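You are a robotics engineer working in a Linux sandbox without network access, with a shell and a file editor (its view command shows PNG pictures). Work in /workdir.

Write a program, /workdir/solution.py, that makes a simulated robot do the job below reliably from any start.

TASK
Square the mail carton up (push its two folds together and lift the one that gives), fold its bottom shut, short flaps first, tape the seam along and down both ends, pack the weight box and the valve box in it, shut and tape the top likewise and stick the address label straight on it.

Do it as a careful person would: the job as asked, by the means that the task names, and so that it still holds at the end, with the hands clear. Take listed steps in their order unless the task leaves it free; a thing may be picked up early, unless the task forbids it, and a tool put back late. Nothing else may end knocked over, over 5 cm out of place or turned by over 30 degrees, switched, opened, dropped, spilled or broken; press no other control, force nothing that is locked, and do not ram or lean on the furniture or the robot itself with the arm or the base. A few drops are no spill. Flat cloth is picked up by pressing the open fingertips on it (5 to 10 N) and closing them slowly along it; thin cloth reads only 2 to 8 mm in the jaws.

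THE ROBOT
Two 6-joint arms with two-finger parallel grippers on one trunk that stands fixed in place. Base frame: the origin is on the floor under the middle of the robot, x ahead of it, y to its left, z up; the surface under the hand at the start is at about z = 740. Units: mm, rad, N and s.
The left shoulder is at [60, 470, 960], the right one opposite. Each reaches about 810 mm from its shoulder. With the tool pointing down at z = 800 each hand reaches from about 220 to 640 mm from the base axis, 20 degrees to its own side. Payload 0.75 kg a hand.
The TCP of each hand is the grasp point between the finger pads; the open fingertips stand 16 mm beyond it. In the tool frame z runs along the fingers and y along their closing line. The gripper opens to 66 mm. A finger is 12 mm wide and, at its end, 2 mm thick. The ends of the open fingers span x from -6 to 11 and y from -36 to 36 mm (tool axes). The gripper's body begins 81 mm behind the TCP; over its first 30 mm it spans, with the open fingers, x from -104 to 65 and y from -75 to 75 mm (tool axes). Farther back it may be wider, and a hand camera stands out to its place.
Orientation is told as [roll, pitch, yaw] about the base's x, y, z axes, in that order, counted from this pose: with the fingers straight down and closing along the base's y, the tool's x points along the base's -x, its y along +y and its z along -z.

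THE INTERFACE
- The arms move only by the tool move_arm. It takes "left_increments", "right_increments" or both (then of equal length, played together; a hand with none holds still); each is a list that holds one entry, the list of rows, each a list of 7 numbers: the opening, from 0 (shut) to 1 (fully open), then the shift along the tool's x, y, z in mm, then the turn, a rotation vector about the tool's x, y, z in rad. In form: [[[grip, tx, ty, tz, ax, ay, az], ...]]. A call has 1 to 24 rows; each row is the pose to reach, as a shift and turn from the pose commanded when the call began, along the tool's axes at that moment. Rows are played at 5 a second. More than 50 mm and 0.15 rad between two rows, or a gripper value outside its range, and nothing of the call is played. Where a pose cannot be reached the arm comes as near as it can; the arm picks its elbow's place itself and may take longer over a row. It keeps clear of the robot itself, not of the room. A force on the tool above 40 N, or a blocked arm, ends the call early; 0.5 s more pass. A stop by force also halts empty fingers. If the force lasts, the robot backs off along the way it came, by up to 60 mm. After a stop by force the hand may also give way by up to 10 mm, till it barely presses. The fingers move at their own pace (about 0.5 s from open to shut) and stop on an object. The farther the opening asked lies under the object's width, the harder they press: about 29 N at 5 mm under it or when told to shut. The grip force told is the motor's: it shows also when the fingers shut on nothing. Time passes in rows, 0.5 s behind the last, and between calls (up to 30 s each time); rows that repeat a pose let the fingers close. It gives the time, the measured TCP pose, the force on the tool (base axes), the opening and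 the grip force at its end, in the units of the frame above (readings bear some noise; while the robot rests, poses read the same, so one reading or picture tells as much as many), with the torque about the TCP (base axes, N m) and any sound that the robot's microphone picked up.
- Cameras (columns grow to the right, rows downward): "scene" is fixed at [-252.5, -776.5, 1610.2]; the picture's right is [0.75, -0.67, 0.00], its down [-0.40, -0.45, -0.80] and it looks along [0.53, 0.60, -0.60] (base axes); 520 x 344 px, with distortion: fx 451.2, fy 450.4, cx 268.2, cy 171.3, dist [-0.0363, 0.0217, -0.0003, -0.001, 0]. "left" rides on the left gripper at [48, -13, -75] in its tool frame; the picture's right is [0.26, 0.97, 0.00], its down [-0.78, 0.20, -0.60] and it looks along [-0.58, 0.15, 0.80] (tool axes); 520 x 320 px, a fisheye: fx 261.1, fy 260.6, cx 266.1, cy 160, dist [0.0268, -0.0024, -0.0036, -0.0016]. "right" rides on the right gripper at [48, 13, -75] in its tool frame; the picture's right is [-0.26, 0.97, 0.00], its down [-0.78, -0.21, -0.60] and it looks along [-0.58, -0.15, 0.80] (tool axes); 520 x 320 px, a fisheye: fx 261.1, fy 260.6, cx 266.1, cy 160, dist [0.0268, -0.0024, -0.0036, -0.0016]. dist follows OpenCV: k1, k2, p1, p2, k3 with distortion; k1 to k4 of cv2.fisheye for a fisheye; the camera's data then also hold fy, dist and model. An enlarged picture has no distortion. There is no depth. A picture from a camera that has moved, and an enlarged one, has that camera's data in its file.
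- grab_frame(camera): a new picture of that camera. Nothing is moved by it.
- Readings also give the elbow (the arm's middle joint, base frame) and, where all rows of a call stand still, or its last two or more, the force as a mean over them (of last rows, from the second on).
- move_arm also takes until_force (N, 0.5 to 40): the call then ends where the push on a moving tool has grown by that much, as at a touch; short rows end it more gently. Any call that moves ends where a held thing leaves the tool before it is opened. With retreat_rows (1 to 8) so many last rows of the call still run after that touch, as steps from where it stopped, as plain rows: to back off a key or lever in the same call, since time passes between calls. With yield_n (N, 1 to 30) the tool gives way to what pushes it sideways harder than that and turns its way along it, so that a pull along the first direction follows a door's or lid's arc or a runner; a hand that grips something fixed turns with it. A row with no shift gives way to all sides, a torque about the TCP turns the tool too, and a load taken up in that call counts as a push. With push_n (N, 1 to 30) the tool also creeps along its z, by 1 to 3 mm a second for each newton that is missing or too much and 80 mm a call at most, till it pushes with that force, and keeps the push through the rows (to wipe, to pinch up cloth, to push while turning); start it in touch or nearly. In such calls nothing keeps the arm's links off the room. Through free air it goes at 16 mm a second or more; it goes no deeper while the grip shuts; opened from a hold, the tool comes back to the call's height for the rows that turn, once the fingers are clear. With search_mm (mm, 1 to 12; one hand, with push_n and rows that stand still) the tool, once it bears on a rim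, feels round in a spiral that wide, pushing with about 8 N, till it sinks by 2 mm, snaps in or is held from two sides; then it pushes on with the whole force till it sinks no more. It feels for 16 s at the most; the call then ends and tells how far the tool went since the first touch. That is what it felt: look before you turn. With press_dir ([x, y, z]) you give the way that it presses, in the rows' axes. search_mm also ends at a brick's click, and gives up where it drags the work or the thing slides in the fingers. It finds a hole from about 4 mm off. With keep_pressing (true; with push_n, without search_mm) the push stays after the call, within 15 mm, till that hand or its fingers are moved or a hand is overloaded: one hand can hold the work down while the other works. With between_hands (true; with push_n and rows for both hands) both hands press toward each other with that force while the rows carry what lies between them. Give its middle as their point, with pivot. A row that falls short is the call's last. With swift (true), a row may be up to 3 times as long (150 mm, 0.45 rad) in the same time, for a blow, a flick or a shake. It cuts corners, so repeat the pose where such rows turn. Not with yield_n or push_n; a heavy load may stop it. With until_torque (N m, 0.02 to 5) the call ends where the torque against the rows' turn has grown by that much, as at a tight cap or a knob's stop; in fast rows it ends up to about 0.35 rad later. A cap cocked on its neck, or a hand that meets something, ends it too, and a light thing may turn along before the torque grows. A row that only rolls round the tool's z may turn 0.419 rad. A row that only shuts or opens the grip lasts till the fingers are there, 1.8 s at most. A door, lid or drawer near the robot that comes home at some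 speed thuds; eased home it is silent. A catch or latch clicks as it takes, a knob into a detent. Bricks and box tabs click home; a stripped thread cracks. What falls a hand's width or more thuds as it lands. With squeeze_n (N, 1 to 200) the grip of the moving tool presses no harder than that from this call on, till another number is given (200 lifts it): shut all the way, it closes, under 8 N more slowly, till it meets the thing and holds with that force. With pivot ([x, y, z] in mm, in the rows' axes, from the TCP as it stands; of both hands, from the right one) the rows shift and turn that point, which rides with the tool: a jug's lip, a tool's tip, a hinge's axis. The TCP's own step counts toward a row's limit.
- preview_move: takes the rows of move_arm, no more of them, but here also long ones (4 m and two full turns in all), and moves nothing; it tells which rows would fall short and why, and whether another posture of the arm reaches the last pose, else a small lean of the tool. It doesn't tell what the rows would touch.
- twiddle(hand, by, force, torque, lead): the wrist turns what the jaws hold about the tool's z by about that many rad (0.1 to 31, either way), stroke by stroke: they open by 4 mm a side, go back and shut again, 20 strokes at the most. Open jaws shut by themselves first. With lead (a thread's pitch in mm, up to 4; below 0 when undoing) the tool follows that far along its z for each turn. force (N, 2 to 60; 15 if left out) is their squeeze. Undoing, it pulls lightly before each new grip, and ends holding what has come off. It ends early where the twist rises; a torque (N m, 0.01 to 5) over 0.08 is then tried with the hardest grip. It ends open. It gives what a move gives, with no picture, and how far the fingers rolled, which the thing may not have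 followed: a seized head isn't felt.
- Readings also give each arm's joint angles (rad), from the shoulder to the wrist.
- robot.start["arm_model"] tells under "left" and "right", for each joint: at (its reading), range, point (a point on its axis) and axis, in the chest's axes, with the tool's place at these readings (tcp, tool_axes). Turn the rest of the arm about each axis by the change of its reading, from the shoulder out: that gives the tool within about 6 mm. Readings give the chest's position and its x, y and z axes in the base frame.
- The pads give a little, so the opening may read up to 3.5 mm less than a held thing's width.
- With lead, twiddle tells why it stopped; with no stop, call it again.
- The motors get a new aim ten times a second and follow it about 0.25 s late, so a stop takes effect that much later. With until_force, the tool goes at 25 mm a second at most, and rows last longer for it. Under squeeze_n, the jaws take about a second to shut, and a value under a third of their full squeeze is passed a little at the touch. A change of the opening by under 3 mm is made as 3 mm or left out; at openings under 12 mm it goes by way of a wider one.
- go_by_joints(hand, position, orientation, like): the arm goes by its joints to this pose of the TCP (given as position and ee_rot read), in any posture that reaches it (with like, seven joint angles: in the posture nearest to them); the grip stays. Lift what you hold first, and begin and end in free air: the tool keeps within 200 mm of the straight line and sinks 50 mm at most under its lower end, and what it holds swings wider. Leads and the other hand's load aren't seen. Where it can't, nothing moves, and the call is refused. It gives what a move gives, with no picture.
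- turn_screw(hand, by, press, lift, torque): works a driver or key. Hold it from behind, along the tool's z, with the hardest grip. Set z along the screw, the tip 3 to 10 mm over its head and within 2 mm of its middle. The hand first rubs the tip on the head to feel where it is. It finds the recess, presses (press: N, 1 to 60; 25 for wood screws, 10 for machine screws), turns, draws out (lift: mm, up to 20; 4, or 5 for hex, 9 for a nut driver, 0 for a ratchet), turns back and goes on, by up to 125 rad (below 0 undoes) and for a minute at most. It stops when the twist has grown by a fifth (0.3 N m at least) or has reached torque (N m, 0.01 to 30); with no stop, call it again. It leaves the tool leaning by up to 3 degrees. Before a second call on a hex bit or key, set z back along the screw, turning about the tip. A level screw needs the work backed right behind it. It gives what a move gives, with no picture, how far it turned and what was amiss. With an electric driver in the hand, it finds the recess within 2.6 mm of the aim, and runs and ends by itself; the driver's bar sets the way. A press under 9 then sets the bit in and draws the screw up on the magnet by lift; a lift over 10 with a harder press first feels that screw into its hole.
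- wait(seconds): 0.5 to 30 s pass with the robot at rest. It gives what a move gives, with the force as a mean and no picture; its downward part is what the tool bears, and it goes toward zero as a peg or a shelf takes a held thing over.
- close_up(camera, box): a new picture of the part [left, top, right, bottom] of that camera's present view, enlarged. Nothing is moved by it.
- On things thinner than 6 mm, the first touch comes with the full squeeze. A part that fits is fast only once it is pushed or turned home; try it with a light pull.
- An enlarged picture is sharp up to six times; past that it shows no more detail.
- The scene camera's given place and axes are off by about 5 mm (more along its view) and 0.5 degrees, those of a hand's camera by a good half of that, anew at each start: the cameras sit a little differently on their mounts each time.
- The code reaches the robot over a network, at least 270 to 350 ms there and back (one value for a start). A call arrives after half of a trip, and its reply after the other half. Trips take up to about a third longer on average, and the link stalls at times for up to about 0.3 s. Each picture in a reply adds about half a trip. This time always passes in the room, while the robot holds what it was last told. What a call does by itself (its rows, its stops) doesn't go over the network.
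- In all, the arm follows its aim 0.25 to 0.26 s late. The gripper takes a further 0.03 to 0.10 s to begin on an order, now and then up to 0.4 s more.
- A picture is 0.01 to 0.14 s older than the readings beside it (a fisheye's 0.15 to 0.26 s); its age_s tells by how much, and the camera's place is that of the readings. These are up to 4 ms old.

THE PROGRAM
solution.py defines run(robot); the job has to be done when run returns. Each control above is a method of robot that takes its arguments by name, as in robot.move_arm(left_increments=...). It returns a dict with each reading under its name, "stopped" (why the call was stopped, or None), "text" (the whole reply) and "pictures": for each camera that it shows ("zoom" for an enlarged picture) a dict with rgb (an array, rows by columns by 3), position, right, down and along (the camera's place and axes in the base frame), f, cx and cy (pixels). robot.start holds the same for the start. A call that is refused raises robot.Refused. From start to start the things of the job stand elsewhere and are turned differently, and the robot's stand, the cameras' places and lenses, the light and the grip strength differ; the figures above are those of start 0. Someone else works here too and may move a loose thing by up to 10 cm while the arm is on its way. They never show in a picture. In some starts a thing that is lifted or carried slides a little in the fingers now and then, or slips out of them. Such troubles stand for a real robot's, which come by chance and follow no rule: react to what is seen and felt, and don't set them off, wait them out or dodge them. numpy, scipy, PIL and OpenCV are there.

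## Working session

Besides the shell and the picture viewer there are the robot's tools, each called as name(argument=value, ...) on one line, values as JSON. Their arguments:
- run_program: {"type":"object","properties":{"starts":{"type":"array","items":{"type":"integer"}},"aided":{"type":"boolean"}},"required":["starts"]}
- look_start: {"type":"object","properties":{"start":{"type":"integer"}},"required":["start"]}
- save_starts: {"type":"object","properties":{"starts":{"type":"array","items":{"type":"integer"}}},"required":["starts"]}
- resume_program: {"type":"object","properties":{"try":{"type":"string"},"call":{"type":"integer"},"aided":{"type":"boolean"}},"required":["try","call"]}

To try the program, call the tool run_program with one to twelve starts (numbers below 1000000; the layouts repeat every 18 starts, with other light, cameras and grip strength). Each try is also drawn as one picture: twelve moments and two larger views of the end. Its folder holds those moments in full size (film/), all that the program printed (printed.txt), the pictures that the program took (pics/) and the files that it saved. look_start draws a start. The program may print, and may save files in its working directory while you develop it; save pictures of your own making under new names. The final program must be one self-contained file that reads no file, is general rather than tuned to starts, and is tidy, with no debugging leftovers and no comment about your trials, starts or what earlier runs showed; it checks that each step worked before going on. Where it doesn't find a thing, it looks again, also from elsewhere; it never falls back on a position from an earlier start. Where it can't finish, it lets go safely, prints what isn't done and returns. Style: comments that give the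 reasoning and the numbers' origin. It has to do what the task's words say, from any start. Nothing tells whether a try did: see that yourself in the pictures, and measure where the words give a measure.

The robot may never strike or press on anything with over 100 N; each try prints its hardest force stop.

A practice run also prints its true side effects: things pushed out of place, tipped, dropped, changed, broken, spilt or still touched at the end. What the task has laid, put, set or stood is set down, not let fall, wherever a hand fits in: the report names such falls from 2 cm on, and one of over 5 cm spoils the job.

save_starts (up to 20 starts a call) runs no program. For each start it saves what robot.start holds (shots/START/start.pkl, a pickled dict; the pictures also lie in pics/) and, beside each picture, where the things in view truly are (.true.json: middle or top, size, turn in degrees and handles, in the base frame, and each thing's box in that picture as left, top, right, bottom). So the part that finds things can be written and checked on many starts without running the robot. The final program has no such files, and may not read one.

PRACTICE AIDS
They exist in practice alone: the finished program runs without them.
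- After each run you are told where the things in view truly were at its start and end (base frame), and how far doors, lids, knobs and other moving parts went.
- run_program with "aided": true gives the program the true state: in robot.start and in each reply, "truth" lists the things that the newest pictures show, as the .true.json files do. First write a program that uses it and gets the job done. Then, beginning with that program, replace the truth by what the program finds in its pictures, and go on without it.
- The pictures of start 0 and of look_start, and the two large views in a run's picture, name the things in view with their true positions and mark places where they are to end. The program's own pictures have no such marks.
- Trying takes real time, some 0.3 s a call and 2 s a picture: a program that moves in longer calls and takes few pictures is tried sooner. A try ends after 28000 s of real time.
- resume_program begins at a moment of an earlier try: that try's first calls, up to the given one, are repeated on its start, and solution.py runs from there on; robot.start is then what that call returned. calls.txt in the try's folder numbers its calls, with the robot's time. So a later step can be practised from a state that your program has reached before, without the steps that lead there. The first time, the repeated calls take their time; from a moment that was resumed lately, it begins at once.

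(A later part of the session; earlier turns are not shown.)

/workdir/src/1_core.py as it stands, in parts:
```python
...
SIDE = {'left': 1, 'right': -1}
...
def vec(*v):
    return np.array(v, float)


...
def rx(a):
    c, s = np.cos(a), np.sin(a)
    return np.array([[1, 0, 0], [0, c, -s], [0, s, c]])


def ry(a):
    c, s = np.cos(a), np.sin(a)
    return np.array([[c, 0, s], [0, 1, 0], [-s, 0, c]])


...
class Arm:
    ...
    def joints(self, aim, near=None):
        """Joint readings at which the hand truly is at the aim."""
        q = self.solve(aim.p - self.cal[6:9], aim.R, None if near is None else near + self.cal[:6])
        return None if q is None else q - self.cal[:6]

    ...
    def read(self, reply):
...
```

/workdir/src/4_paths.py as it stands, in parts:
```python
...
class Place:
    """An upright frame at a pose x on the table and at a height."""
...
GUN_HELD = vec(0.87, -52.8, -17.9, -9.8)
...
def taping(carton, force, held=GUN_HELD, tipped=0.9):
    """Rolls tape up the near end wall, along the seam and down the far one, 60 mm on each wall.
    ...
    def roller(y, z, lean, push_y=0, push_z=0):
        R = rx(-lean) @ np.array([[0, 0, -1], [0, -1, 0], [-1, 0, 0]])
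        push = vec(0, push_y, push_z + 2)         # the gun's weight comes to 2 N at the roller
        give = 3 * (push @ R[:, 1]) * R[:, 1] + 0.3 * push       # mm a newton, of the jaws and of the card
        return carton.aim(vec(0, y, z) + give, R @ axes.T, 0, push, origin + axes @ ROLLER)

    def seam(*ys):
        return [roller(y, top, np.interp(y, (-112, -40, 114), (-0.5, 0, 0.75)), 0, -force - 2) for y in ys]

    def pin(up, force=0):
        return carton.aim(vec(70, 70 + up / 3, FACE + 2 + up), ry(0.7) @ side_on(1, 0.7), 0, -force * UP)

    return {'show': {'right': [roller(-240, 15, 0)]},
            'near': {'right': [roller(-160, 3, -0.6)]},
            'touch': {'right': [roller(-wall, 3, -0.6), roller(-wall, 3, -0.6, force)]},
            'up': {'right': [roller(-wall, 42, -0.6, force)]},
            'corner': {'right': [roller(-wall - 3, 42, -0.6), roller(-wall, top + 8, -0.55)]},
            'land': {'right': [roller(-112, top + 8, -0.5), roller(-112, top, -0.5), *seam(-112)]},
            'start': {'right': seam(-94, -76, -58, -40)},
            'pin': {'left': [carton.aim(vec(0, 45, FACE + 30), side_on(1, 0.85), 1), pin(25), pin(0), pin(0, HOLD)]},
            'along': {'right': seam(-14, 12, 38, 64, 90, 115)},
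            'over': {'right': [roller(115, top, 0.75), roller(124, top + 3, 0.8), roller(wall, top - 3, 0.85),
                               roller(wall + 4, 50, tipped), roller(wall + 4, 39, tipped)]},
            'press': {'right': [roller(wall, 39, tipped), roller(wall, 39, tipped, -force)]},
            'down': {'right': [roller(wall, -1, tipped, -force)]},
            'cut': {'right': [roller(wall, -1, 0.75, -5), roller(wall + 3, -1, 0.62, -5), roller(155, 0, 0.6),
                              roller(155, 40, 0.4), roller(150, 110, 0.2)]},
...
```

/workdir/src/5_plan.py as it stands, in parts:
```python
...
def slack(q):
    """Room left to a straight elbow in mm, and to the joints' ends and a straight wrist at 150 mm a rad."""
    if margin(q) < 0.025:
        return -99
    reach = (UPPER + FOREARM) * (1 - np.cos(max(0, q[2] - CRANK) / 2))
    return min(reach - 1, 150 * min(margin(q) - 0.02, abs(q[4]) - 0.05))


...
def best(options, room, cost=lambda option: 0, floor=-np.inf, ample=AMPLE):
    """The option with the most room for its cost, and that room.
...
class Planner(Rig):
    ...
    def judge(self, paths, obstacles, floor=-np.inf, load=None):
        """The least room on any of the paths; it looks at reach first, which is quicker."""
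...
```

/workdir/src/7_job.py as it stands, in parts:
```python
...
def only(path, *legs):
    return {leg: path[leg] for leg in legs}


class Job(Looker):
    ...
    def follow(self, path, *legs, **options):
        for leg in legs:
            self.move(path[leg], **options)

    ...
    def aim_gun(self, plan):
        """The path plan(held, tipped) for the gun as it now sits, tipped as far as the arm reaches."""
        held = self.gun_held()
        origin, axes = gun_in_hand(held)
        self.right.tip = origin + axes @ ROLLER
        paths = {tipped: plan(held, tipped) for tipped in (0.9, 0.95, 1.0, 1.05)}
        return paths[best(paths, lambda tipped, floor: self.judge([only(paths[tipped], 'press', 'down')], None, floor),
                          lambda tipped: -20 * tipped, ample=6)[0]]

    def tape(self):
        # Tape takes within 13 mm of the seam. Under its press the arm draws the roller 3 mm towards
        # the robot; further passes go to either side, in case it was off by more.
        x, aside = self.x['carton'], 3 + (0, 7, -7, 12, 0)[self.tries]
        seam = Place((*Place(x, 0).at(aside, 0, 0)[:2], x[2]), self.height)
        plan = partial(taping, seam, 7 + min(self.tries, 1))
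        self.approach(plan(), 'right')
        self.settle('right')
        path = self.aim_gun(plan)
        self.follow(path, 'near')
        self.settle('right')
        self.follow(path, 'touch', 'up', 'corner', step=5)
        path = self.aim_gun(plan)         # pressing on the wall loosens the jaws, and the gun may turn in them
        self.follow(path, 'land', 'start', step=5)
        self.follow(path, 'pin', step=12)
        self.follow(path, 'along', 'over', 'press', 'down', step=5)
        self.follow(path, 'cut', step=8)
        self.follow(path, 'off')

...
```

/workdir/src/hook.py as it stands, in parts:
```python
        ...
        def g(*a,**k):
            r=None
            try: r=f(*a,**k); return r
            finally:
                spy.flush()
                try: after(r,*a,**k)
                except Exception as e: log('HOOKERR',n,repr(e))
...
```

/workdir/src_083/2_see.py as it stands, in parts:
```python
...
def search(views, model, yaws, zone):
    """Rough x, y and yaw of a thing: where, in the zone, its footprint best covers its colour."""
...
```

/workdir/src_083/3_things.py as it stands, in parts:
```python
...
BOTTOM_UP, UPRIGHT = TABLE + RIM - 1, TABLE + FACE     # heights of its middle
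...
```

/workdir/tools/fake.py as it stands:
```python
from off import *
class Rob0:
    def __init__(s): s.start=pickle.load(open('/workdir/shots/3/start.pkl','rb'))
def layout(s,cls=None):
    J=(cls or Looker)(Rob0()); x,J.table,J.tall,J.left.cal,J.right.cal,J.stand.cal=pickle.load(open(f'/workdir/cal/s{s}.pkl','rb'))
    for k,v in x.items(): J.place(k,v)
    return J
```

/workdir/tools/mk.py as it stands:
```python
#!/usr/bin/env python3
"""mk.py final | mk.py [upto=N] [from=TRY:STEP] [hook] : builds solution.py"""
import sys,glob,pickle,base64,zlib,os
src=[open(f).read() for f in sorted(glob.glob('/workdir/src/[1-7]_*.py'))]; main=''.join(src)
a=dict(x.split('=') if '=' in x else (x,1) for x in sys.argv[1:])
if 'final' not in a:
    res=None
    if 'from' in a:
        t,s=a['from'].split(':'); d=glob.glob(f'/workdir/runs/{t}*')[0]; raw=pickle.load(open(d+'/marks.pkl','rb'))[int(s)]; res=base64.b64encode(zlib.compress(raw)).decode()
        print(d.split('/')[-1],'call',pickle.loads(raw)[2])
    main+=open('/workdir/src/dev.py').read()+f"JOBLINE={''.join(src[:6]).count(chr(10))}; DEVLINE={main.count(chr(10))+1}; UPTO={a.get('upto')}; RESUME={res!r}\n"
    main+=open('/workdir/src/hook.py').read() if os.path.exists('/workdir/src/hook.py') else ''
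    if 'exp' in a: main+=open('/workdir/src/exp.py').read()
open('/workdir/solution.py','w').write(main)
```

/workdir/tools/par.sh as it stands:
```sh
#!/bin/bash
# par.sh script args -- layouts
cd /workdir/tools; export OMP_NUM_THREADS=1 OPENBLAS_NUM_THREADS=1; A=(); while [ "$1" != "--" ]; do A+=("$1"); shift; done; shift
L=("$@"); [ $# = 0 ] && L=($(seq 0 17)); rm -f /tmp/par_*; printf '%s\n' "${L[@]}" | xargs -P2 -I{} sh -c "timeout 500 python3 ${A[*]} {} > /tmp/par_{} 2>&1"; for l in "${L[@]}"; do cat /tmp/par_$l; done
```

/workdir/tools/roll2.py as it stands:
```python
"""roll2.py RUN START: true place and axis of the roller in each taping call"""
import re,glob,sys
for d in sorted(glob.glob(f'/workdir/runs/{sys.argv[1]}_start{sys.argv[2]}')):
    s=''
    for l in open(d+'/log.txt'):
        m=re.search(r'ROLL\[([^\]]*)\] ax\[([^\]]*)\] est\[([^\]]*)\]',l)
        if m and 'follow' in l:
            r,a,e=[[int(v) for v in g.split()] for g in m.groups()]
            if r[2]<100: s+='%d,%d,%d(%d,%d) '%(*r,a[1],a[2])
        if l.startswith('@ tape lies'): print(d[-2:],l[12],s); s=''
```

```bash
cd /workdir && sed -i 's/%(\*r,a\[1\],a\[2\])/%(*r,a[0],a[1])/' tools/roll2.py && python3 tools/roll2.py 085 53; python3 tools/roll2.py 084 4[0345]; python3 tools/roll2.py 085 4[16]
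```

```text
53 F 5,-161,10(1,-1) 3,-136,1(0,-1) 1,-135,35(-1,0) 0,-138,71(0,0) -10,-137,47(-1,2) -15,-136,42(-2,4) -35,-34,67(1,9) -55,26,67(4,15) -75,92,68(11,18) -88,153,57(17,19) -84,161,63(21,12) -85,162,57(21,12) -81,138,64(22,12) -95,147,30(27,15) -90,172,64(12,25) 
53 F 15,-163,8(-1,-1) 10,-136,-6(-2,0) 6,-137,30(-3,1) 5,-135,68(-2,1) 2,-113,65(-1,3) -3,-53,65(-1,4) -4,-22,64(0,3) -9,17,66(1,5) -23,70,66(3,8) -37,117,66(8,11) -40,149,55(11,8) -38,149,47(11,8) -44,141,50(15,10) -49,142,10(16,10) -15,168,50(2,6) 
53 F -2,-161,10(-1,-1) 1,-138,-3(-2,0) -3,-137,33(-3,0) -3,-137,72(-2,1) -18,-137,49(-3,4) -23,-134,41(-4,5) -29,-117,63(-3,7) -87,31,70(5,22) -106,104,67(13,23) -97,155,49(15,18) -93,158,60(19,12) -93,160,49(19,12) -88,131,64(20,12) -105,149,32(27,16) -34,157,37(1,5) 
53 F 19,-163,6(0,-1) 14,-136,-4(-2,0) 10,-135,33(-3,1) 16,-143,64(-1,0) 9,-103,66(-2,6) 3,-47,66(-1,7) -10,-18,67(0,11) -66,34,72(7,27) -77,100,70(15,27) -79,154,56(20,23) -75,162,57(24,18) -69,132,73(26,17) -88,144,57(31,22) -67,163,90(9,28) 
53 T 8,-164,8(0,-1) 7,-136,-3(-1,-1) 2,-137,30(-2,0) 1,-135,69(-1,0) -2,-113,65(-1,3) -10,-54,66(-1,4) -9,-22,65(0,3) -11,18,66(0,4) -14,65,65(1,4) -13,112,65(1,4) -9,142,51(1,2) -9,143,39(1,2) -7,137,36(3,2) -8,139,-5(3,2) -9,177,40(1,3) 
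53 T -1,-161,10(1,-1) 2,-137,-2(1,-1) -1,-137,33(0,-1) -2,-137,70(1,0) -8,-116,66(1,2) -11,-57,65(2,2) -12,-28,66(2,3) -8,21,64(2,2) -11,72,64(2,3) -10,110,64(3,3) -5,143,45(2,1) -5,137,37(3,2) -4,137,-3(4,1) -4,168,57(2,2) 
40 T -8,-155,8(-2,2) -2,-136,-6(-4,1) -6,-137,27(-5,2) -4,-104,66(-2,2) -7,-102,65(-2,3) -10,-45,66(-2,3) -10,-15,66(-1,3) -10,17,64(-1,3) -14,63,64(0,3) -14,109,64(0,2) -15,140,50(1,1) -15,141,37(1,1) -12,136,31(2,1) -13,137,-8(2,1) -12,178,38(0,2) 
40 F -4,-156,12(0,0) -9,-135,-3(-1,0) -12,-135,30(-2,1) -12,-109,64(0,2) -12,-107,64(0,2) -13,-47,65(0,2) -12,-20,64(1,2) -10,19,64(1,2) -12,70,64(1,2) -11,111,64(2,1) -12,143,52(2,0) -13,143,42(2,0) -10,138,32(3,0) -9,138,-5(3,0) -7,168,54(1,0) 
40 F -5,-157,13(-1,0) -7,-137,-6(-2,0) -15,-136,29(-3,2) -13,-105,65(0,2) -14,-103,64(0,3) -17,-42,65(0,3) -15,-16,65(1,2) -11,22,64(0,1) -14,65,65(1,2) -13,110,63(2,2) -16,143,44(3,1) -15,144,41(3,1) -15,138,31(4,1) -17,138,-9(5,1) -17,180,53(2,3) 
40 F -5,-159,7(0,0) -9,-136,-11(-2,0) -17,-135,25(-3,2) -13,-128,59(0,1) -15,-126,60(0,2) -16,-127,60(-2,2) -31,-122,62(-2,7) -93,32,70(7,23) -105,104,66(14,23) -107,157,53(19,21) -101,165,57(22,15) -97,135,64(24,15) -103,138,57(27,17) -33,163,65(5,7) 
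40 F -6,-159,9(0,1) -12,-136,-7(-2,2) -15,-137,27(-3,2) -16,-105,64(-1,3) -15,-103,66(0,3) -19,-43,66(0,4) -14,-17,65(1,2) -15,19,64(1,3) -16,63,64(2,3) -17,106,65(3,3) -18,140,48(3,1) -18,141,38(4,1) -18,138,26(5,2) -21,139,-14(6,2) -18,183,37(3,3) 
43 T 1,-159,4(1,0) 2,-135,-5(0,-1) -3,-136,30(-1,0) 2,-109,65(2,0) 2,-110,65(2,0) 1,-56,64(1,0) 0,-26,65(1,0) 0,20,64(1,0) 0,71,64(1,0) 4,114,65(0,0) 1,140,58(1,0) 2,140,48(1,-1) 7,137,40(1,-1) 9,137,3(0,-2) 7,171,46(0,-1) 
43 T 0,-166,10(0,0) -6,-135,-3(-1,0) -7,-136,32(-2,0) -4,-112,65(1,1) -3,-113,65(1,1) -4,-56,65(1,1) -5,-32,64(1,0) -3,16,64(1,1) -3,68,63(1,1) -5,107,64(2,2) -3,134,59(2,0) -3,138,44(1,0) 1,137,34(1,0) 2,138,-2(1,-1) 2,167,42(1,0) 
44 T -3,-161,12(1,0) -4,-135,-4(0,0) -7,-135,33(0,1) -5,-106,65(1,1) -5,-107,65(2,1) -4,-47,64(2,1) -6,-18,65(2,1) -8,14,64(2,2) -6,60,64(1,2) -5,103,65(2,2) -3,137,51(2,1) -5,137,38(2,1) -5,137,27(3,1) -7,137,-9(4,1) -5,177,38(2,2) 
44 F 0,-161,7(-1,0) -6,-136,-5(-2,1) -6,-136,29(-2,1) -5,-108,64(0,2) -5,-108,65(0,2) -8,-47,65(0,2) -8,-22,65(1,2) -7,9,64(1,2) -13,54,64(2,3) -14,102,64(2,3) -10,137,48(1,0) -13,136,36(2,1) -16,137,25(4,1) -18,138,-13(5,1) -14,175,34(2,3) 
44 T 2,-159,11(0,0) -4,-135,-1(-1,1) -7,-135,32(-2,1) -6,-110,66(0,2) -5,-110,66(0,2) -10,-48,65(0,2) -8,-22,65(1,1) -8,8,64(1,2) -10,58,64(1,2) -11,102,64(2,2) -12,136,50(2,0) -12,137,37(2,0) -18,139,25(4,1) -20,140,-14(6,2) -14,177,38(2,2) 
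45 T -3,-158,10(2,-1) -1,-135,-7(1,-1) -1,-135,30(0,-1) 0,-100,66(2,0) 0,-100,65(3,0) -1,-44,64(2,0) -2,-19,65(1,0) 0,15,64(1,1) 2,62,64(1,1) 0,108,64(2,2) 5,140,35(1,1) 5,137,31(1,1) 4,137,-10(2,1) 4,171,56(1,1) 
45 T 2,-158,11(-1,-1) -1,-135,1(-1,-1) -2,-136,36(-2,-1) 0,-109,66(0,0) 1,-108,65(1,0) -3,-53,64(0,0) -8,-28,65(0,1) -4,20,64(0,1) -6,73,64(-1,1) -8,112,64(0,1) -5,141,50(-1,0) -6,142,45(0,0) -4,136,38(0,0) -5,137,-3(1,0) -4,168,54(0,0) 
41 T 4,-162,11(0,-1) 3,-135,-4(-1,-1) 1,-136,33(-2,0) 3,-139,66(0,0) 14,-106,64(2,-1) 11,-47,65(1,-1) 8,-19,65(0,-1) 12,18,64(0,0) 9,66,64(0,0) 9,107,63(-1,0) 8,140,49(-1,0) 7,141,37(0,0) 8,136,30(0,0) 10,135,-8(1,-1) 16,174,38(-1,-2) 
41 T -1,-163,10(0,0) 0,-136,-3(-1,0) -3,-135,36(-1,0) -1,-139,68(0,0) 9,-108,65(2,-1) 5,-51,64(0,-1) 5,-26,64(1,0) 4,20,64(1,0) 4,71,64(1,0) 4,111,64(1,0) 3,138,54(1,-1) 2,139,42(1,-1) 9,137,33(0,-2) 7,136,-4(1,-2) 13,174,41(1,-2) 
46 T -1,-165,7(-1,0) 2,-136,-1(-1,0) -1,-136,34(-2,0) -1,-140,68(-1,1) 0,-111,66(0,3) -1,-54,66(0,3) -1,-27,65(0,3) -4,18,66(1,4) -10,64,65(3,5) -13,110,64(4,5) -11,141,51(4,3) -11,140,38(4,3) -8,139,35(4,2) -4,137,-5(4,1) -2,173,41(1,3) 
46 T 1,-164,12(0,0) -2,-136,1(-1,1) -4,-136,38(-1,1) -5,-142,69(0,2) -4,-118,65(0,3) -4,-60,65(1,3) -5,-33,65(1,3) -5,17,64(2,3) -8,68,65(3,4) -10,109,64(4,3) -8,136,54(4,1) -10,139,44(4,1) -6,137,35(4,1) -7,137,-4(5,1) -1,169,43(3,2) 
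```

```bash
cd /workdir && grep -h "@ held" runs/085_start{53,54,41,46}/log.txt | python3 -c "
import sys,re,numpy as np
for l in sys.stdin:
    m=re.search(r'true c \[([^\]]*)\] h \[([^\]]*)\]',l)
    if not m: print('-'); continue
    c,h=[np.array(g.split(),float) for g in m.groups()]
    d=c-h
    print(l.split('n ')[0][7:],'c',c,'h',h,'tilt %.1f pry %.1f'%(np.degrees(np.arctan2(d[2],abs(d[0]))),np.degrees(np.arcsin(d[1]/np.linalg.norm(d)))))
"; sed -n '/^HANDLE/,/^GUN_BULK/p' src/3_things.py; ls runs/085_start53 runs/085_start53/pics | head -30
```

```text
[ 50.4 -51.3 -17.9  -5.2]  c [ 36.3 -17.8  35.4] h [-22.1  -0.5 -38.3] tilt 51.6 pry -10.4
[ 52.2 -58.5 -17.2  -3.3]  c [ 38.  -18.9  35.3] h [-20.9   1.1 -36. ] tilt 50.4 pry -12.2
[ 50.4 -51.8 -17.4  -7.1]  c [ 37.9 -16.7  35. ] h [-21.9  -0.1 -37.6] tilt 50.5 pry -10.0
[ 51.9 -57.2 -17.6  -9.1]  c [ 41.1 -18.9  34.6] h [-19.5   0.6 -35.6] tilt 49.2 pry -11.9
[ 50.5 -52.  -18.4  -7.1]  c [ 38.3 -18.1  35. ] h [-21.6  -1.  -37.6] tilt 50.5 pry -10.3
[ 51.5 -59.3 -17.5  -5.9]  c [ 40.3 -19.4  35.2] h [-19.5  -0.2 -35.9] tilt 49.9 pry -11.7
[ 48.9 -53.6 -17.3  -8. ]  c [ 40.5 -17.   33.3] h [-20.9   0.3 -36.5] tilt 48.7 pry -10.5
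[ 53.2 -47.2 -15.8 -21.5]  c [ 42.9 -21.5  33.6] h [-18.3   1.8 -36. ] tilt 48.7 pry -14.1
[ 50.5 -49.9 -17.4  -5.5]  c [ 35.4 -17.4  34.1] h [-23.7   0.7 -39.2] tilt 51.1 pry -10.9
[ 52.2 -55.7 -17.6  -8. ]  c [ 38.7 -18.8  35.1] h [-20.7   1.5 -37. ] tilt 50.5 pry -12.3
[ 50.7 -51.9 -17.7  -5.6]  c [ 37.  -16.5  36.5] h [-21.9  -0.1 -36.8] tilt 51.2 pry -9.9
[ 52.1 -57.4 -18.   -6.7]  c [ 39.  -19.1  37.2] h [-19.7   1.4 -35.4] tilt 51.0 pry -12.4
[ 53.5 -49.  -16.6  -2.7]  c [ 27.7 -18.8  39.2] h [-26.9  -0.7 -36.6] tilt 54.2 pry -11.0
[ 47.4 -46.4 -14.8  -3.2]  c [ 29.1 -18.8  39.6] h [-25.4   3.1 -35.1] tilt 53.9 pry -13.3
[ 52.6 -52.  -16.4  -3.3]  c [ 30.4 -18.3  40.1] h [-25.1  -0.5 -34.7] tilt 53.4 pry -10.8
[ 54.5 -46.2 -15.2  -9.1]  c [ 32.7 -19.   40.8] h [-23.9   2.5 -33.7] tilt 52.8 pry -12.9
[ 53.8 -47.1 -16.8  -4.2]  c [ 27.5 -18.4  37.4] h [-28.3  -0.3 -38.4] tilt 53.6 pry -10.9
[ 52.1 -47.2 -16.2  -4.9]  c [ 30.  -19.1  38.2] h [-26.    2.1 -36. ] tilt 53.0 pry -12.8
[ 51.7 -52.  -18.9  -2.7]  c [ 34.1 -21.1  37.4] h [-23.4  -4.  -35.8] tilt 51.8 pry -10.4
[ 49.5 -47.4 -17.1  -5.7]  c [ 33.7 -22.7  36. ] h [-23.3  -0.2 -36.3] tilt 51.7 pry -13.7
[ 51.8 -51.1 -18.3  -3.5]  c [ 34.  -21.5  36.3] h [-23.4  -4.2 -37. ] tilt 51.9 pry -10.5
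[ 50.4 -47.8 -17.1  -5.9]  c [ 33.5 -22.6  36.5] h [-23.1  -0.2 -36.2] tilt 52.1 pry -13.7
[ 51.6 -51.1 -18.   -4.6]  c [ 34.2 -18.4  34.2] h [-23.2  -0.5 -39.2] tilt 52.0 pry -10.9
[ 53.7 -50.3 -16.3 -10.1]  c [ 36.1 -19.7  34.2] h [-22.7   1.4 -37.9] tilt 50.8 pry -12.8
[ 52.3 -52.6 -17.5  -7.4]  c [ 36.5 -18.3  35.1] h [-22.2  -0.4 -38.5] tilt 51.4 pry -10.8
[ 53.  -53.2 -16.4  -8.8]  c [ 37.5 -19.4  35. ] h [-21.4   2.6 -36.4] tilt 50.5 pry -13.4
HANDLE = ((-88, -17, 0), EYE, (62.5, 10, 13.5))
HUB = [((36, 10.5, 25), rz(a), (36, 7.2, 0.5)) for a in np.arange(8) * np.pi / 8]      # a disc
GUN_RED = shape([HANDLE] + HUB, ZERO, EYE, 'red')
GUN_BULK = shape([HANDLE, ((120, -38, 0), EYE, (33, 25, 29))]
runs/085_start53:
calls.txt
film
film.png
log.txt
marks.pkl
pics
printed.txt
solution.py
truth.json
views.pkl

runs/085_start53/pics:
000_left.json
000_left.png
000_right.json
000_right.png
000_scene.json
000_scene.png
004_scene.json
004_scene.png
007_left.json
007_left.png
009_left.json
009_left.png
012_left.json
012_left.png
015_left.json
015_left.png
018_left.json
```

```bash
cd /workdir && grep -n "ROLL" runs/085_start53/log.txt | head -24 | cut -c1-250; cat tools/mont.py | head -30
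```

```text
297:257 638 seal:457/take_gun:372 r[452 -584 916] e[-2 1 -5] F[8 -5 -6] g21.9 ROLL[39 -357 19] ax[1 57] est[-141 -341 29]
298:258 644 seal:458/tape:436 r[508 -471 1183] e[-1 -1 -6] F[0 -1 -10] g21.9 ROLL[-27 -172 146] ax[22 5] est[-35 -274 295]
299:259 647 seal:458/tape:436 r[555 -439 1081] e[-1 0 -4] F[1 -1 0] g21.9 ROLL[7 -236 15] ax[0 -1] est[22 -272 193]
300:260 648 seal:458/tape:437 r[557 -439 1079] e[1 0 -6] F[12 -2 0] g21.9 ROLL[10 -241 12] ax[0 -2] est[24 -273 191]
301:261 650 seal:458/tape:437 r[556 -438 1082] e[0 1 -3] F[1 0 -10] g21.9 ROLL[9 -239 16] ax[0 -1] est[23 -272 194]
302:262 651 seal:458/tape:437 r[555 -438 1086] e[-1 1 1] F[-1 0 -10] g21.9 ROLL[9 -239 19] ax[0 -2] est[23 -272 198]
303:263 652 seal:458/tape:437 r[557 -438 1087] e[0 0 2] F[-10 -1 -7] g21.9 ROLL[11 -243 20] ax[1 -2] est[24 -273 199]
308:267 656 tape:439/follow:31 r[563 -458 1027] e[1 0 5] F[-11 4 -7] g21.9 ROLL[5 -161 10] ax[1 -1] est[5 -160 8]
309:268 657 seal:458/tape:440 r[563 -459 1023] e[0 -1 1] F[1 1 -2] g21.9 ROLL[3 -159 8] ax[1 -1] est[3 -158 6]
310:269 659 tape:441/follow:31 r[542 -424 1032] e[0 -1 0] F[16 -10 -4] g23.2 heard: rip ROLL[3 -136 1] ax[0 -1] est[3 -119 14] | K[402 -211 876] y32 t90 bb90 bt0 fb90 ft0 lb94 lt-0 lw89 rb94
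311:270 662 tape:441/follow:31 r[541 -422 1067] e[0 1 -4] F[3 -6 -10] g23.5 heard: rip ROLL[1 -135 35] ax[-1 0] est[1 -117 49]
312:271 665 tape:441/follow:31 r[547 -432 1097] e[0 -1 -1] F[0 0 -10] g21.9 ROLL[0 -138 71] ax[0 0] est[2 -133 75]
317:275 670 tape:443/follow:31 r[538 -425 1080] e[2 -6 -13] F[0 0 -2] g21.9 heard: rip ROLL[-10 -137 47] ax[-1 2] est[-2 -130 43]
318:276 676 tape:443/follow:31 r[486 -341 1114] e[7 -15 -15] F[16 -6 0] g25.4 FAR q[11 -4 90 20 63 -24] now[10 -3 91 18 63 -28] right joints allow a turn about the tool's z of: [3.491, -2.618] ROLL[-15 -136 42] ax[-2 4] est[-5 -98 43]
319:277 680 tape:443/follow:31 r[444 -273 1133] e[-2 -1 -5] F[5 2 5] g22.1 heard: snap ROLL[-35 -34 67] ax[1 9] est[-1 -37 58] | K[402 -211 876] y32 t90 bb90 bt0 fb90 ft0 lb95 lt-0 lw89 rb94
321:279 691 tape:445/follow:31 r[384 -171 1131] e[-1 0 -6] F[-3 -8 -4] g21.9 ROLL[-55 26 67] ax[4 15] est[-1 25 54]
322:280 697 tape:445/follow:31 r[323 -73 1111] e[-2 1 -9] F[-1 -10 -4] g21.9 ROLL[-75 92 68] ax[11 18] est[-3 85 48] | K[401 -211 876] y32 t90 bb90 bt-0 fb90 ft1 lb93 lt-0 lw89 rb94
323:281 701 tape:445/follow:31 r[278 -4 1082] e[-6 3 -16] F[-1 -11 -8] g21.9 ROLL[-88 153 57] ax[17 19] est[-5 137 34]
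324:282 707 tape:445/follow:31 r[253 38 1059] e[-3 0 -4] F[0 -20 -9] g21.9 ROLL[-84 161 63] ax[21 12] est[-1 141 48]
325:283 708 tape:445/follow:31 r[251 40 1051] e[-4 -1 2] F[1 18 -1] g21.9 ROLL[-85 162 57] ax[21 12] est[-1 143 41]
326:284 710 tape:445/follow:31 r[270 24 1052] e[9 -6 -5] F[1 20 -2] g21.9 ROLL[-81 138 64] ax[22 12] est[1 115 48]
327:285 713 tape:445/follow:31 r[270 23 1013] e[10 -8 -5] F[-1 3 0] g21.9 ROLL[-95 147 30] ax[27 15] est[1 114 9] | K[398 -213 876] y32 t90 bb90 bt-3 fb90 ft3 lb93 lt-0 lw89 rb94
328:286 718 tape:446/follow:31 r[299 -34 1105] e[-3 1 -4] F[3 11 -1] g21.9 ROLL[-90 172 64] ax[12 25] est[0 158 32]
329:287 722 tape:446/follow:31 r[323 -76 1186] e[-3 1 -3] F[-1 -1 -9] g21.9 ROLL[-89 159 140] ax[6 26] est[0 155 108]
#!/usr/bin/env python3
"""mont.py out.png cols scale files..."""
import sys
from PIL import Image, ImageDraw
out=sys.argv[1]; cols=int(sys.argv[2]); sc=float(sys.argv[3]); fs=sys.argv[4:]
ims=[Image.open(f).convert('RGB') for f in fs]
ims=[i.resize((int(i.width*sc),int(i.height*sc)),Image.LANCZOS) if sc!=1 else i for i in ims]
w=max(i.width for i in ims); h=max(i.height for i in ims)
rows=(len(ims)+cols-1)//cols
W=Image.new('RGB',(w*cols,h*rows))
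d=ImageDraw.Draw(W)
for k,(i,f) in enumerate(zip(ims,fs)):
    W.paste(i,((k%cols)*w,(k//cols)*h))
    d.text(((k%cols)*w+2,(k//cols)*h+2),f.split('/')[-1][:-4],fill=(255,255,0))
W.save(out)
```

```bash
cd /workdir && cat tools/ed.py | head -20 && python3 - <<'EOF'
import re
def sub(f,a,b):
    s=open(f).read(); assert s.count(a)==1,(f,a,s.count(a)); open(f,'w').write(s.replace(a,b))
sub('src/7_job.py',"""        self.follow(path, 'touch', 'up', 'corner', step=5)
        path = self.aim_gun(plan)         # pressing on the wall loosens the jaws, and the gun may turn in them
        self.follow(path, 'land', 'start', step=5)
""","""        self.follow(path, 'touch', 'up', 'land', 'start', step=5)
""")
sub('src/4_paths.py',"""            'corner': {'right': [roller(-wall - 3, 42, -0.6), roller(-wall, top + 8, -0.55)]},
            'land': {'right': [roller(-112, top + 8, -0.5), roller(-112, top, -0.5), *seam(-112)]},
""","""            'land': {'right': [roller(-wall - 3, 42, -0.6), roller(-wall, top + 8, -0.55), roller(-112, top + 8, -0.5),
                               roller(-112, top, -0.5), *seam(-106)]},
""")
sub('src/4_paths.py',"""        R = rx(-lean) @ np.array([[0, 0, -1], [0, -1, 0], [-1, 0, 0]])
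""","""        # Under the press the gun leans 2 degrees sideways, and from 5 on it topples in the jaws.
        R = rx(-lean) @ ry(-0.035) @ np.array([[0, 0, -1], [0, -1, 0], [-1, 0, 0]])
""")
EOF
diff src_083/4_paths.py src/4_paths.py | grep -A8 -B8 land | head -50; python3 tools/mk.py && python3 tools/smoke.py | tail -3; bash tools/par.sh dry2.py 17 -- 0 1 2 3 4 5 6 7 8 9 10 11 12 13 14 15 16 17 2>&1 | cut -c1-200 | tail -40
```

```text
def sub(p,*pairs):
    p='/workdir/src/'+p; s=open(p).read()
    for a,b in zip(pairs[::2],pairs[1::2]):
        assert s.count(a)==1,(p,a,s.count(a)); s=s.replace(a,b)
    open(p,'w').write(s)
def between(p,a,b,new):
    p='/workdir/src/'+p; s=open(p).read(); assert s.count(a)==1,(a,s.count(a)); i=s.index(a); j=s.index(b,i+1) if b else len(s)
    open(p,'w').write(s[:i]+new+s[j:])
<         R = rx(-lean) @ np.array([[0, 0, -1], [0, -1, 0], [-1, 0, 0]])
---
>         # Under the press the gun leans 2 degrees sideways, and from 5 on it topples in the jaws.
>         R = rx(-lean) @ ry(-0.035) @ np.array([[0, 0, -1], [0, -1, 0], [-1, 0, 0]])
336,337c350,351
<             'corner': {'right': [roller(-wall - 3, 42, -0.6), roller(-wall, top + 8, -0.55), roller(-112, top + 8, -0.5),
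<                                  roller(-112, top, -0.5), *seam(-112)]},
---
>             'land': {'right': [roller(-wall - 3, 42, -0.6), roller(-wall, top + 8, -0.55), roller(-112, top + 8, -0.5),
>                                roller(-112, top, -0.5), *seam(-106)]},
Trouble: first call move_arm.
Trouble: first call move_arm.
===== END
L 0 cpu 24 robot 1118 s  |4: B>420,-172,22 |6: B>410,-207,28 gun[-20 -20] gun[-20 -60] r:slack=5@tape |7: U>400,-193,25 |9: w[285  0  0] g0,0.15,0,0 b0 u10 r12 |10: v[285  0  0] g0,0.15,0,0 b0 u10 r12
L 1 cpu 27 robot 1122 s  |2: drag[350 -90  0] |4: B>430,-165,22 |6: B>410,-200,28 gun[0 0] r:slack=-0@tape |7: U>400,-200,25 |9: w[285  0  0] g0,0.15,0,0 b0 u10 r12 |10: v[285  0  0] g0,0.15,0,0 b0 u1
L 2 cpu 32 robot 1121 s  |1: w[365 260  0] g0,0.15,0,0 b0 u10 r7 |2: drag[350 -90  0] |4: B>430,-158,22 r:slack=5@close_in |6: B>410,-200,28 gun[0 0] r:slack=3@tape |7: U>400,-193,25 |9: w[285  0  0] 
L 3 cpu 26 robot 1122 s  |1: w[365 260  0] g45,0.4,3.1,0 b0 u10 r12 |2: drag[350 -90  0] |4: B>430,-165,22 r:slack=4@close_in |6: B>410,-200,28 gun[0 0] r:slack=1@tape |7: U>400,-200,25 |9: w[285  0  
L 4 cpu 17 robot 1155 s  |2: drag[450 -46  0] |4: B>400,-179,25 |6: B>410,-200,28 gun[ 0 -19] gun[ 0 -79] r:slack=2@tape |7: U>400,-193,25 |9: w[360 30  0] g0,0.15,0,0 b0 u10 r12 |10: v[345 30  0] g0,
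L 5 cpu 17 robot 1079 s  |4: B>400,-186,25 |6: B>410,-207,28 gun[ 0 -20] |7: U>400,-200,25 |9: w[285  0 57] g0,0.15,0,0 b0 u10 r12 |10: v[285  0 57] g0,0.15,0,0 b0 u10 r12 |12: gun[0 0] r:slack=2@tape
L 6 cpu 38 robot 1110 s  |1: v[300 355  0] g45,0.15,0,0 b50 u10 r12 |2: drag[400 -200  13] |3: (20, 0.4) |4: B>370,-193,19 |6: B>410,-200,28 gun[0 0] r:slack=-1@tape |7: U>400,-193,25 |9: w[285  0  0]
L 7 cpu 19 robot 1119 s  |2: drag[375 -134  -6] |4: B>400,-186,25 r:slack=2@handle |6: B>410,-207,28 gun[ 0 -20] r:slack=6@tape |7: U>400,-200,25 |9: w[285  0  0] g0,0.15,0,0 b0 u10 r12 |10: v[285  0 
L 8 cpu 56 robot 1078 s  |3: (20, 0.4) |4: B>400,-179,25 |6: B>410,-207,28 gun[0 0] r:slack=3@tape |7: U>400,-193,25 |9: w[315 15  0] g0,0.15,0,0 b0 u10 r12 |10: v[300 15 57] g0,0.15,0,0 b0 u10 r12 |1
L 9 cpu 77 robot 1162 s  |2: drag[375 -200  13] l:slack=4@close_in l:plat=-2@lay_out |4: B>370,-207,16 |6: B>390,-214,25 gun[0 0] r:slack=0@tape |7: U>370,-214,19 |9: w[285  0  0] g0,0.15,0,0 b0 u55 r
L 10 cpu 47 robot 1123 s  |1: v[300 355  0] g30,0.15,3.1,0 b0 u10 r11 w[365 220  0] g0,0.15,0,-0.25 b0 u10 r12 |2: drag[400 -156  13] (28s) |4: B>400,-179,25 |6: B>410,-200,28 gun[0 0] r:slack=3@tape 
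L 11 cpu 18 robot 1115 s  |1: w[365 281 90] g-15,0.15,0,0 b0 u10 r12 |2: drag[375 -134  13] |4: B>400,-186,25 |6: B>410,-207,28 gun[0 0] r:slack=5@tape |7: U>400,-200,25 |9: w[285  0  0] g0,0.15,0,0 b
L 12 cpu 23 robot 1164 s  |2: drag[425 -112  -6] |4: B>400,-179,25 |6: B>410,-200,28 gun[-20 -20] r:slack=1@tape |7: U>400,-193,25 gun[ 0 -80] |9: w[315 15  0] g0,0.15,0,0 b0 u10 r12 |10: v[315 15  0]
L 13 cpu 105 robot 1347 s  |1: w[365 544  0] g-45,0.15,0,0 b0 u10 r4 v[300 364  0] g0,0.15,0,0.45 b-40 u10 r-4 l:label=4@take_box l:plat=-4@take_box |2: gun[20 -80] drag[400 -68 13] (64s) |4: B>400,-1
L 14 cpu 23 robot 1166 s  |2: drag[375 -68  0] |4: B>400,-186,25 |6: B>410,-200,28 gun[-20 -60] gun[-60 -159] r:slack=0@tape |7: U>400,-200,25 |9: w[285  0  0] g0,0.15,0,0 b0 u10 r12 |10: v[285  0  0]
L 15 cpu 17 robot 1155 s  |2: drag[400 -2  0] |4: B>400,-186,25 |6: B>410,-207,28 gun[ 0 -139] gun[ 0 -79] |7: U>400,-200,25 |9: w[300 15 57] g0,0.15,0,0 b0 u10 r12 |10: v[300 15 57] g0,0.15,0,0 b0 u1
L 16 cpu 16 robot 1166 s  |2: drag[450 -134  20] |4: B>400,-186,25 |6: B>410,-207,28 gun[40 20] r:slack=4@tape |7: U>400,-200,25 |9: w[345 30 57] g0,0.15,0,0 b0 u10 r12 |10: v[345 15  0] g0,0.15,0,0 b
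L 17 cpu 65 robot 1111 s  |1: v[365 355 90] g15,0.4,3.1,0 b0 u10 r11 w[365 220  0] g0,0.15,0,0.25 b0 u10 r11 (28s) |2: drag[350 -134  6] |4: B>450,-151,16 |6: B>410,-207,28 gun[-20 -40] r:slack=5@tape
```

```bash
cd /workdir && sed -n '/^def slack/,/^def best/p' src/5_plan.py; cat tools/dry2.py | head -60
```

```text
def slack(q):
    """Room left to a straight elbow in mm, and to the joints' ends and a straight wrist at 150 mm a rad."""
    if margin(q) < 0.025:
        return -99
    reach = (UPPER + FOREARM) * (1 - np.cos(max(0, q[2] - CRANK) / 2))
    return min(reach - 1, 150 * min(margin(q) - 0.02, abs(q[4]) - 0.05))


def sampled(aims):
    yield aims[0]
    for a, b in zip(aims, aims[1:]):
        w = turn_of(a.R.T @ b.R)
        n = 1 + int(max(np.linalg.norm(b.p - a.p) / 22, np.linalg.norm(w) / 0.2))
        for t in np.arange(1, n + 1) / n:
            yield Aim(a.p + (b.p - a.p) * t, a.R @ turn(w * t), b.grip)


def bent_over(way):
    """The way with its passages through a straight wrist made by that joint alone; else a load may be refused."""
    points = way[:1]
    for a, b in zip(way, way[1:]):
        if a[4] * b[4] < 0:
            middle = a + (b - a) * a[4] / (a - b)[4]
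            points += [np.r_[middle[:4], 0.25 * np.sign(q[4]), middle[5]] for q in (a, b)]
        points.append(b)
    return points


def aims_of(path, name):
    return [aim for leg in path.values() for aim in leg.get(name, [])]


def best(options, room, cost=lambda option: 0, floor=-np.inf, ample=AMPLE):
"""dry2.py layouts... : kinematic dry run with perfect vision"""
from fake import *
import traceback
class KRob:
    Refused=KeyError
    def __init__(s): s.start=Rob0().start
class Dry(Job):
    n=0; rows=0
    def play(s,tracks,**o):
        s.n+=1+len(next(iter(tracks.values())))//24; s.rows+=len(next(iter(tracks.values())))
        for k,pts in enumerate(zip(*tracks.values())):
            for h,(q,g,f) in zip(tracks,pts):
                a=s.arms[h]; a.q=a.now=q; a.grip=g; a.push=f
            if k%2 and k<len(tracks[h])-1: continue
            H={h:moved(hand(h,round(a.grip,1))[0],a.p,a.R) for h,a in s.arms.items()}
            for h in tracks:
                a=s.arms[h]; o='left' if h=='right' else 'right'; P=hand(h,round(a.grip,1))[1]
                if h in s.loads and s.where[0] in 'ta': P=np.vstack([P,s.loads[h].points])
                P=a.p+P@a.R.T; pts_=s.arms[o].chain(s.arms[o].q)[3]; F=np.linspace(pts_[2],pts_[3],8)
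                d={'hand':distance(P,H[o]),'fore':np.linalg.norm(P[:,None]-F,axis=2).min()-35,'plat':distance(P,PLATFORM),'slack':slack(a.q),'easel':s.clearance(P,PLATFORM) }
                if d['easel']==d['plat']: del d['easel']
                if s.where=='travel': del d['slack']
                for n_,b in s.things.items():
                    if s.where=='travel' or n_!='carton' and not (n_ in BOXES and n_==s.cur) and not (n_=='tape gun' and 'gun' in s.where) and not (n_=='label' and 'label' in s.where): d[n_+('T' if s.where=='travel' else '')]=distance(P,b)
                for n_,v in d.items():
                    key=h[0]+':'+n_
                    if v<s.worst.get(key,(6,))[0]: s.worst[key]=(v,s.where)
    def move(s,*a,**k):
        s.where=[f.name for f in traceback.extract_stack() if f.filename=='src' and f.name not in('follow','fold')][-1]; return Job.move(s,*a,**k)
    def swing(s,*a): s.where='travel'; return Job.swing(s,*a)
    def wait(s,t): s.rows+=5*t
    def view(s,c): s.rows+=5
    def close_up(s,*a): s.rows+=5
    def holds(s,*a): pass
    def holds_gun(s): pass
    def gun_held(s): return GUN_HELD
    def tape_lies(s): s.outlook('right',Place(s.x['carton'],s.height).at(0,-190,0),330); s.look('carton','left'); return True
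    def label_in_hand(s): s.outlook('right',s.left.point(),260); return s.skew,0,0
    def lies_inside(s,name): s.outlook('right',Place(s.x['carton'],TABLE+60).p,300); return True
    def check_label(s): s.look('carton',*SIDE)
    def take_box(s,name,*a): s.cur=name; return Job.take_box(s,name,*a)
    def look(s,name,*hands,stay=()):
        x=s.x[name]; points=corners(s.model(name)(x)).reshape(-1,3); point,radius=(points.min(0)+points.max(0))/2,np.ptp(points,axis=0).max()/2
        for h in hands: s.outlook(h,point,200+radius)
        s.rows+=5*(len(hands+stay)+1); return x
    def glance(s,name,*hands): s.rows+=5*(len(hands)+1); return s.x[name]
    def flip(s,name,q): a=s.arms[name]; a.q=a.now=q
    def handle(s,plan,goal,h): s.note.append('%s>%d,%d,%d'%({UPRIGHT:'U',BOTTOM_UP:'B'}[h],*goal[:2],D(goal[2])+.5)); return Job.handle(s,plan,goal,h)
    def lay_gun(s,x): s.note.append('gun%s'%(x-s.home)[:2].astype(int)); return Job.lay_gun(s,x)
    def carry(s,name,plan,goal,room): k=plan.keywords; (room<11 or k['grasp'][0] or k['grasp'][3] or s.height) and s.note.append(name[0]+'%s g%s b%d u%d r%d'%((goal*(1,1,57.3)).astype(int),','.join('%.2g'%v for v in k['grasp']),k['back'],k['up'],room)); Job.carry(s,name,plan,goal,room)
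_check=check
def check(ok,what):
    if not any(w in what for w in ('did not give','should be','did not take','slipped off')): _check(ok,what)
import off; off.check=check
_sq=squaring
def squaring(x,sh,le,h=0): off.OPT=(sh,le); return _sq(x,sh,le,h)
off.squaring=squaring
upto=int(sys.argv[1])
for L in map(int,sys.argv[2:]):
    J=layout(L,Dry); J.robot=KRob(); J.cur=None; J.home=J.laid=J.x['tape gun']; t0=time.time()
```

```bash
cd /workdir && cat > tools/u5.py <<'EOF'
from fake import *
import off
J=layout(1)
for x in (vec(410,-200,np.radians(28)),vec(410,-207,np.radians(28)),vec(400,-193,np.radians(25)),vec(390,-214,np.radians(25))):
  for h in (BOTTOM_UP,UPRIGHT):
   for tipped in (0.9,1.0):
    p=taping(Place(x,h),7,GUN_HELD,tipped); s=''
    for name in SIDE:
        a=J.arms[name]; q=None
        for leg,v in p.items():
            if name in v:
                m=99
                for aim in v[name]:
                    q2=a.joints(aim,q); q=q2 if q2 is not None else q
                    if slack(q2)<m: m=slack(q2); w=q
                if m<14: s+=' %s:%s %.0f%s'%(name[0],leg,m,np.degrees(w).astype(int))
    print(x.astype(int)[:2],int(h),tipped,' '.join(s.split()))
EOF
cd tools && python3 u5.py; sed -i 's/ry(-0.035)/ry(-0.000)/' ../src/4_paths.py; echo; python3 u5.py;  sed -i 's/ry(-0.000)/ry(-0.035)/' ../src/4_paths.py
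```

```text
[ 410 -200] 876 0.9 
[ 410 -200] 876 1.0 r:over 6[ 85 52 28 -67 101 19] r:press 12[ 85 49 35 -66 99 23]
[ 410 -200] 792 0.9 
[ 410 -200] 792 1.0 
[ 410 -207] 876 0.9 
[ 410 -207] 876 1.0 r:over 12[ 85 48 35 -66 100 22]
[ 410 -207] 792 0.9 
[ 410 -207] 792 1.0 
[ 400 -193] 876 0.9 r:over -99[ 82 42 33 -60 99 24] r:press 1[ 84 54 21 -64 103 19]
[ 400 -193] 876 1.0 r:over -99[ 82 42 33 -60 99 24] r:press -99[ 82 42 33 -60 99 24] r:down 5[ 84 56 27 -66 102 23]
[ 400 -193] 792 0.9 
[ 400 -193] 792 1.0 r:over 4[ 85 62 25 -66 101 26] r:press 9[ 85 59 31 -65 99 30]
[ 390 -214] 876 0.9 
[ 390 -214] 876 1.0 r:over 5[ 86 53 26 -68 105 19] r:press 11[ 86 50 34 -66 103 24]
[ 390 -214] 792 0.9 
[ 390 -214] 792 1.0 

[ 410 -200] 876 0.9 r:over 5[ 83 49 28 -63 101 20] r:press 12[ 83 47 35 -62 99 24]
[ 410 -200] 876 1.0 r:over -99[ 82 45 32 -61 100 21] r:press 3[ 84 55 23 -67 103 17]
[ 410 -200] 792 0.9 
[ 410 -200] 792 1.0 
[ 410 -207] 876 0.9 r:over 12[ 83 46 35 -62 99 23]
[ 410 -207] 876 1.0 r:over 3[ 85 54 23 -67 103 16] r:press 9[ 84 51 32 -66 101 21]
[ 410 -207] 792 0.9 
[ 410 -207] 792 1.0 
[ 400 -193] 876 0.9 r:along 11[ 80 43 33 -57 99 26] r:over -99[ 81 49 20 -60 104 17] r:press -99[ 81 49 20 -60 104 17] r:down 9[ 82 51 32 -62 100 26]
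[ 400 -193] 876 1.0 r:along 11[ 80 43 33 -57 99 26] r:over -99[ 81 49 20 -60 104 17] r:press -99[ 81 49 20 -60 104 17] r:down -99[ 81 49 20 -60 104 17]
[ 400 -193] 792 0.9 r:over 8[ 83 56 31 -61 99 30]
[ 400 -193] 792 1.0 r:over -99[ 82 50 38 -59 96 33] r:press -1[ 84 68 15 -66 104 22] r:down 10[ 84 61 33 -63 98 33]
[ 390 -214] 876 0.9 r:over 5[ 84 49 27 -63 104 21] r:press 12[ 84 47 35 -62 102 26]
[ 390 -214] 876 1.0 r:over -99[ 83 45 32 -61 103 23] r:press 2[ 85 56 22 -67 106 18]
[ 390 -214] 792 0.9 
[ 390 -214] 792 1.0 
```

```bash
cd /workdir && python3 - <<'EOF'
import sys; sys.path.insert(0,'tools')
from ed import *
sub('7_job.py',"""        return paths[best(paths, lambda tipped, floor: self.judge([only(paths[tipped], 'press', 'down')], None, floor),
                          lambda tipped: -20 * tipped, ample=6)[0]]
""","""        return paths[best(paths, lambda tipped, floor: self.judge([only(paths[tipped], 'over', 'press')], None, floor),
                          lambda tipped: -20 * tipped, ample=5)[0]]
""")
EOF
python3 tools/mk.py && python3 tools/smoke.py | tail -2; bash tools/par.sh dry2.py 17 -- 1 6 14 12 3 4 2>&1 | grep -o "^L *[0-9]*\|[a-z]:[a-z]*=[-0-9]*@[a-z_]*\|Trouble.*\|Error.*" | tr '\n' ' '
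```

```text
Trouble: first call move_arm.
===== END
L 1 r:slack=4@tape L 6 L 14 r:slack=5@tape L 12 r:slack=5@tape L 3 r:slack=4@close_in r:slack=6@tape L 4 
```

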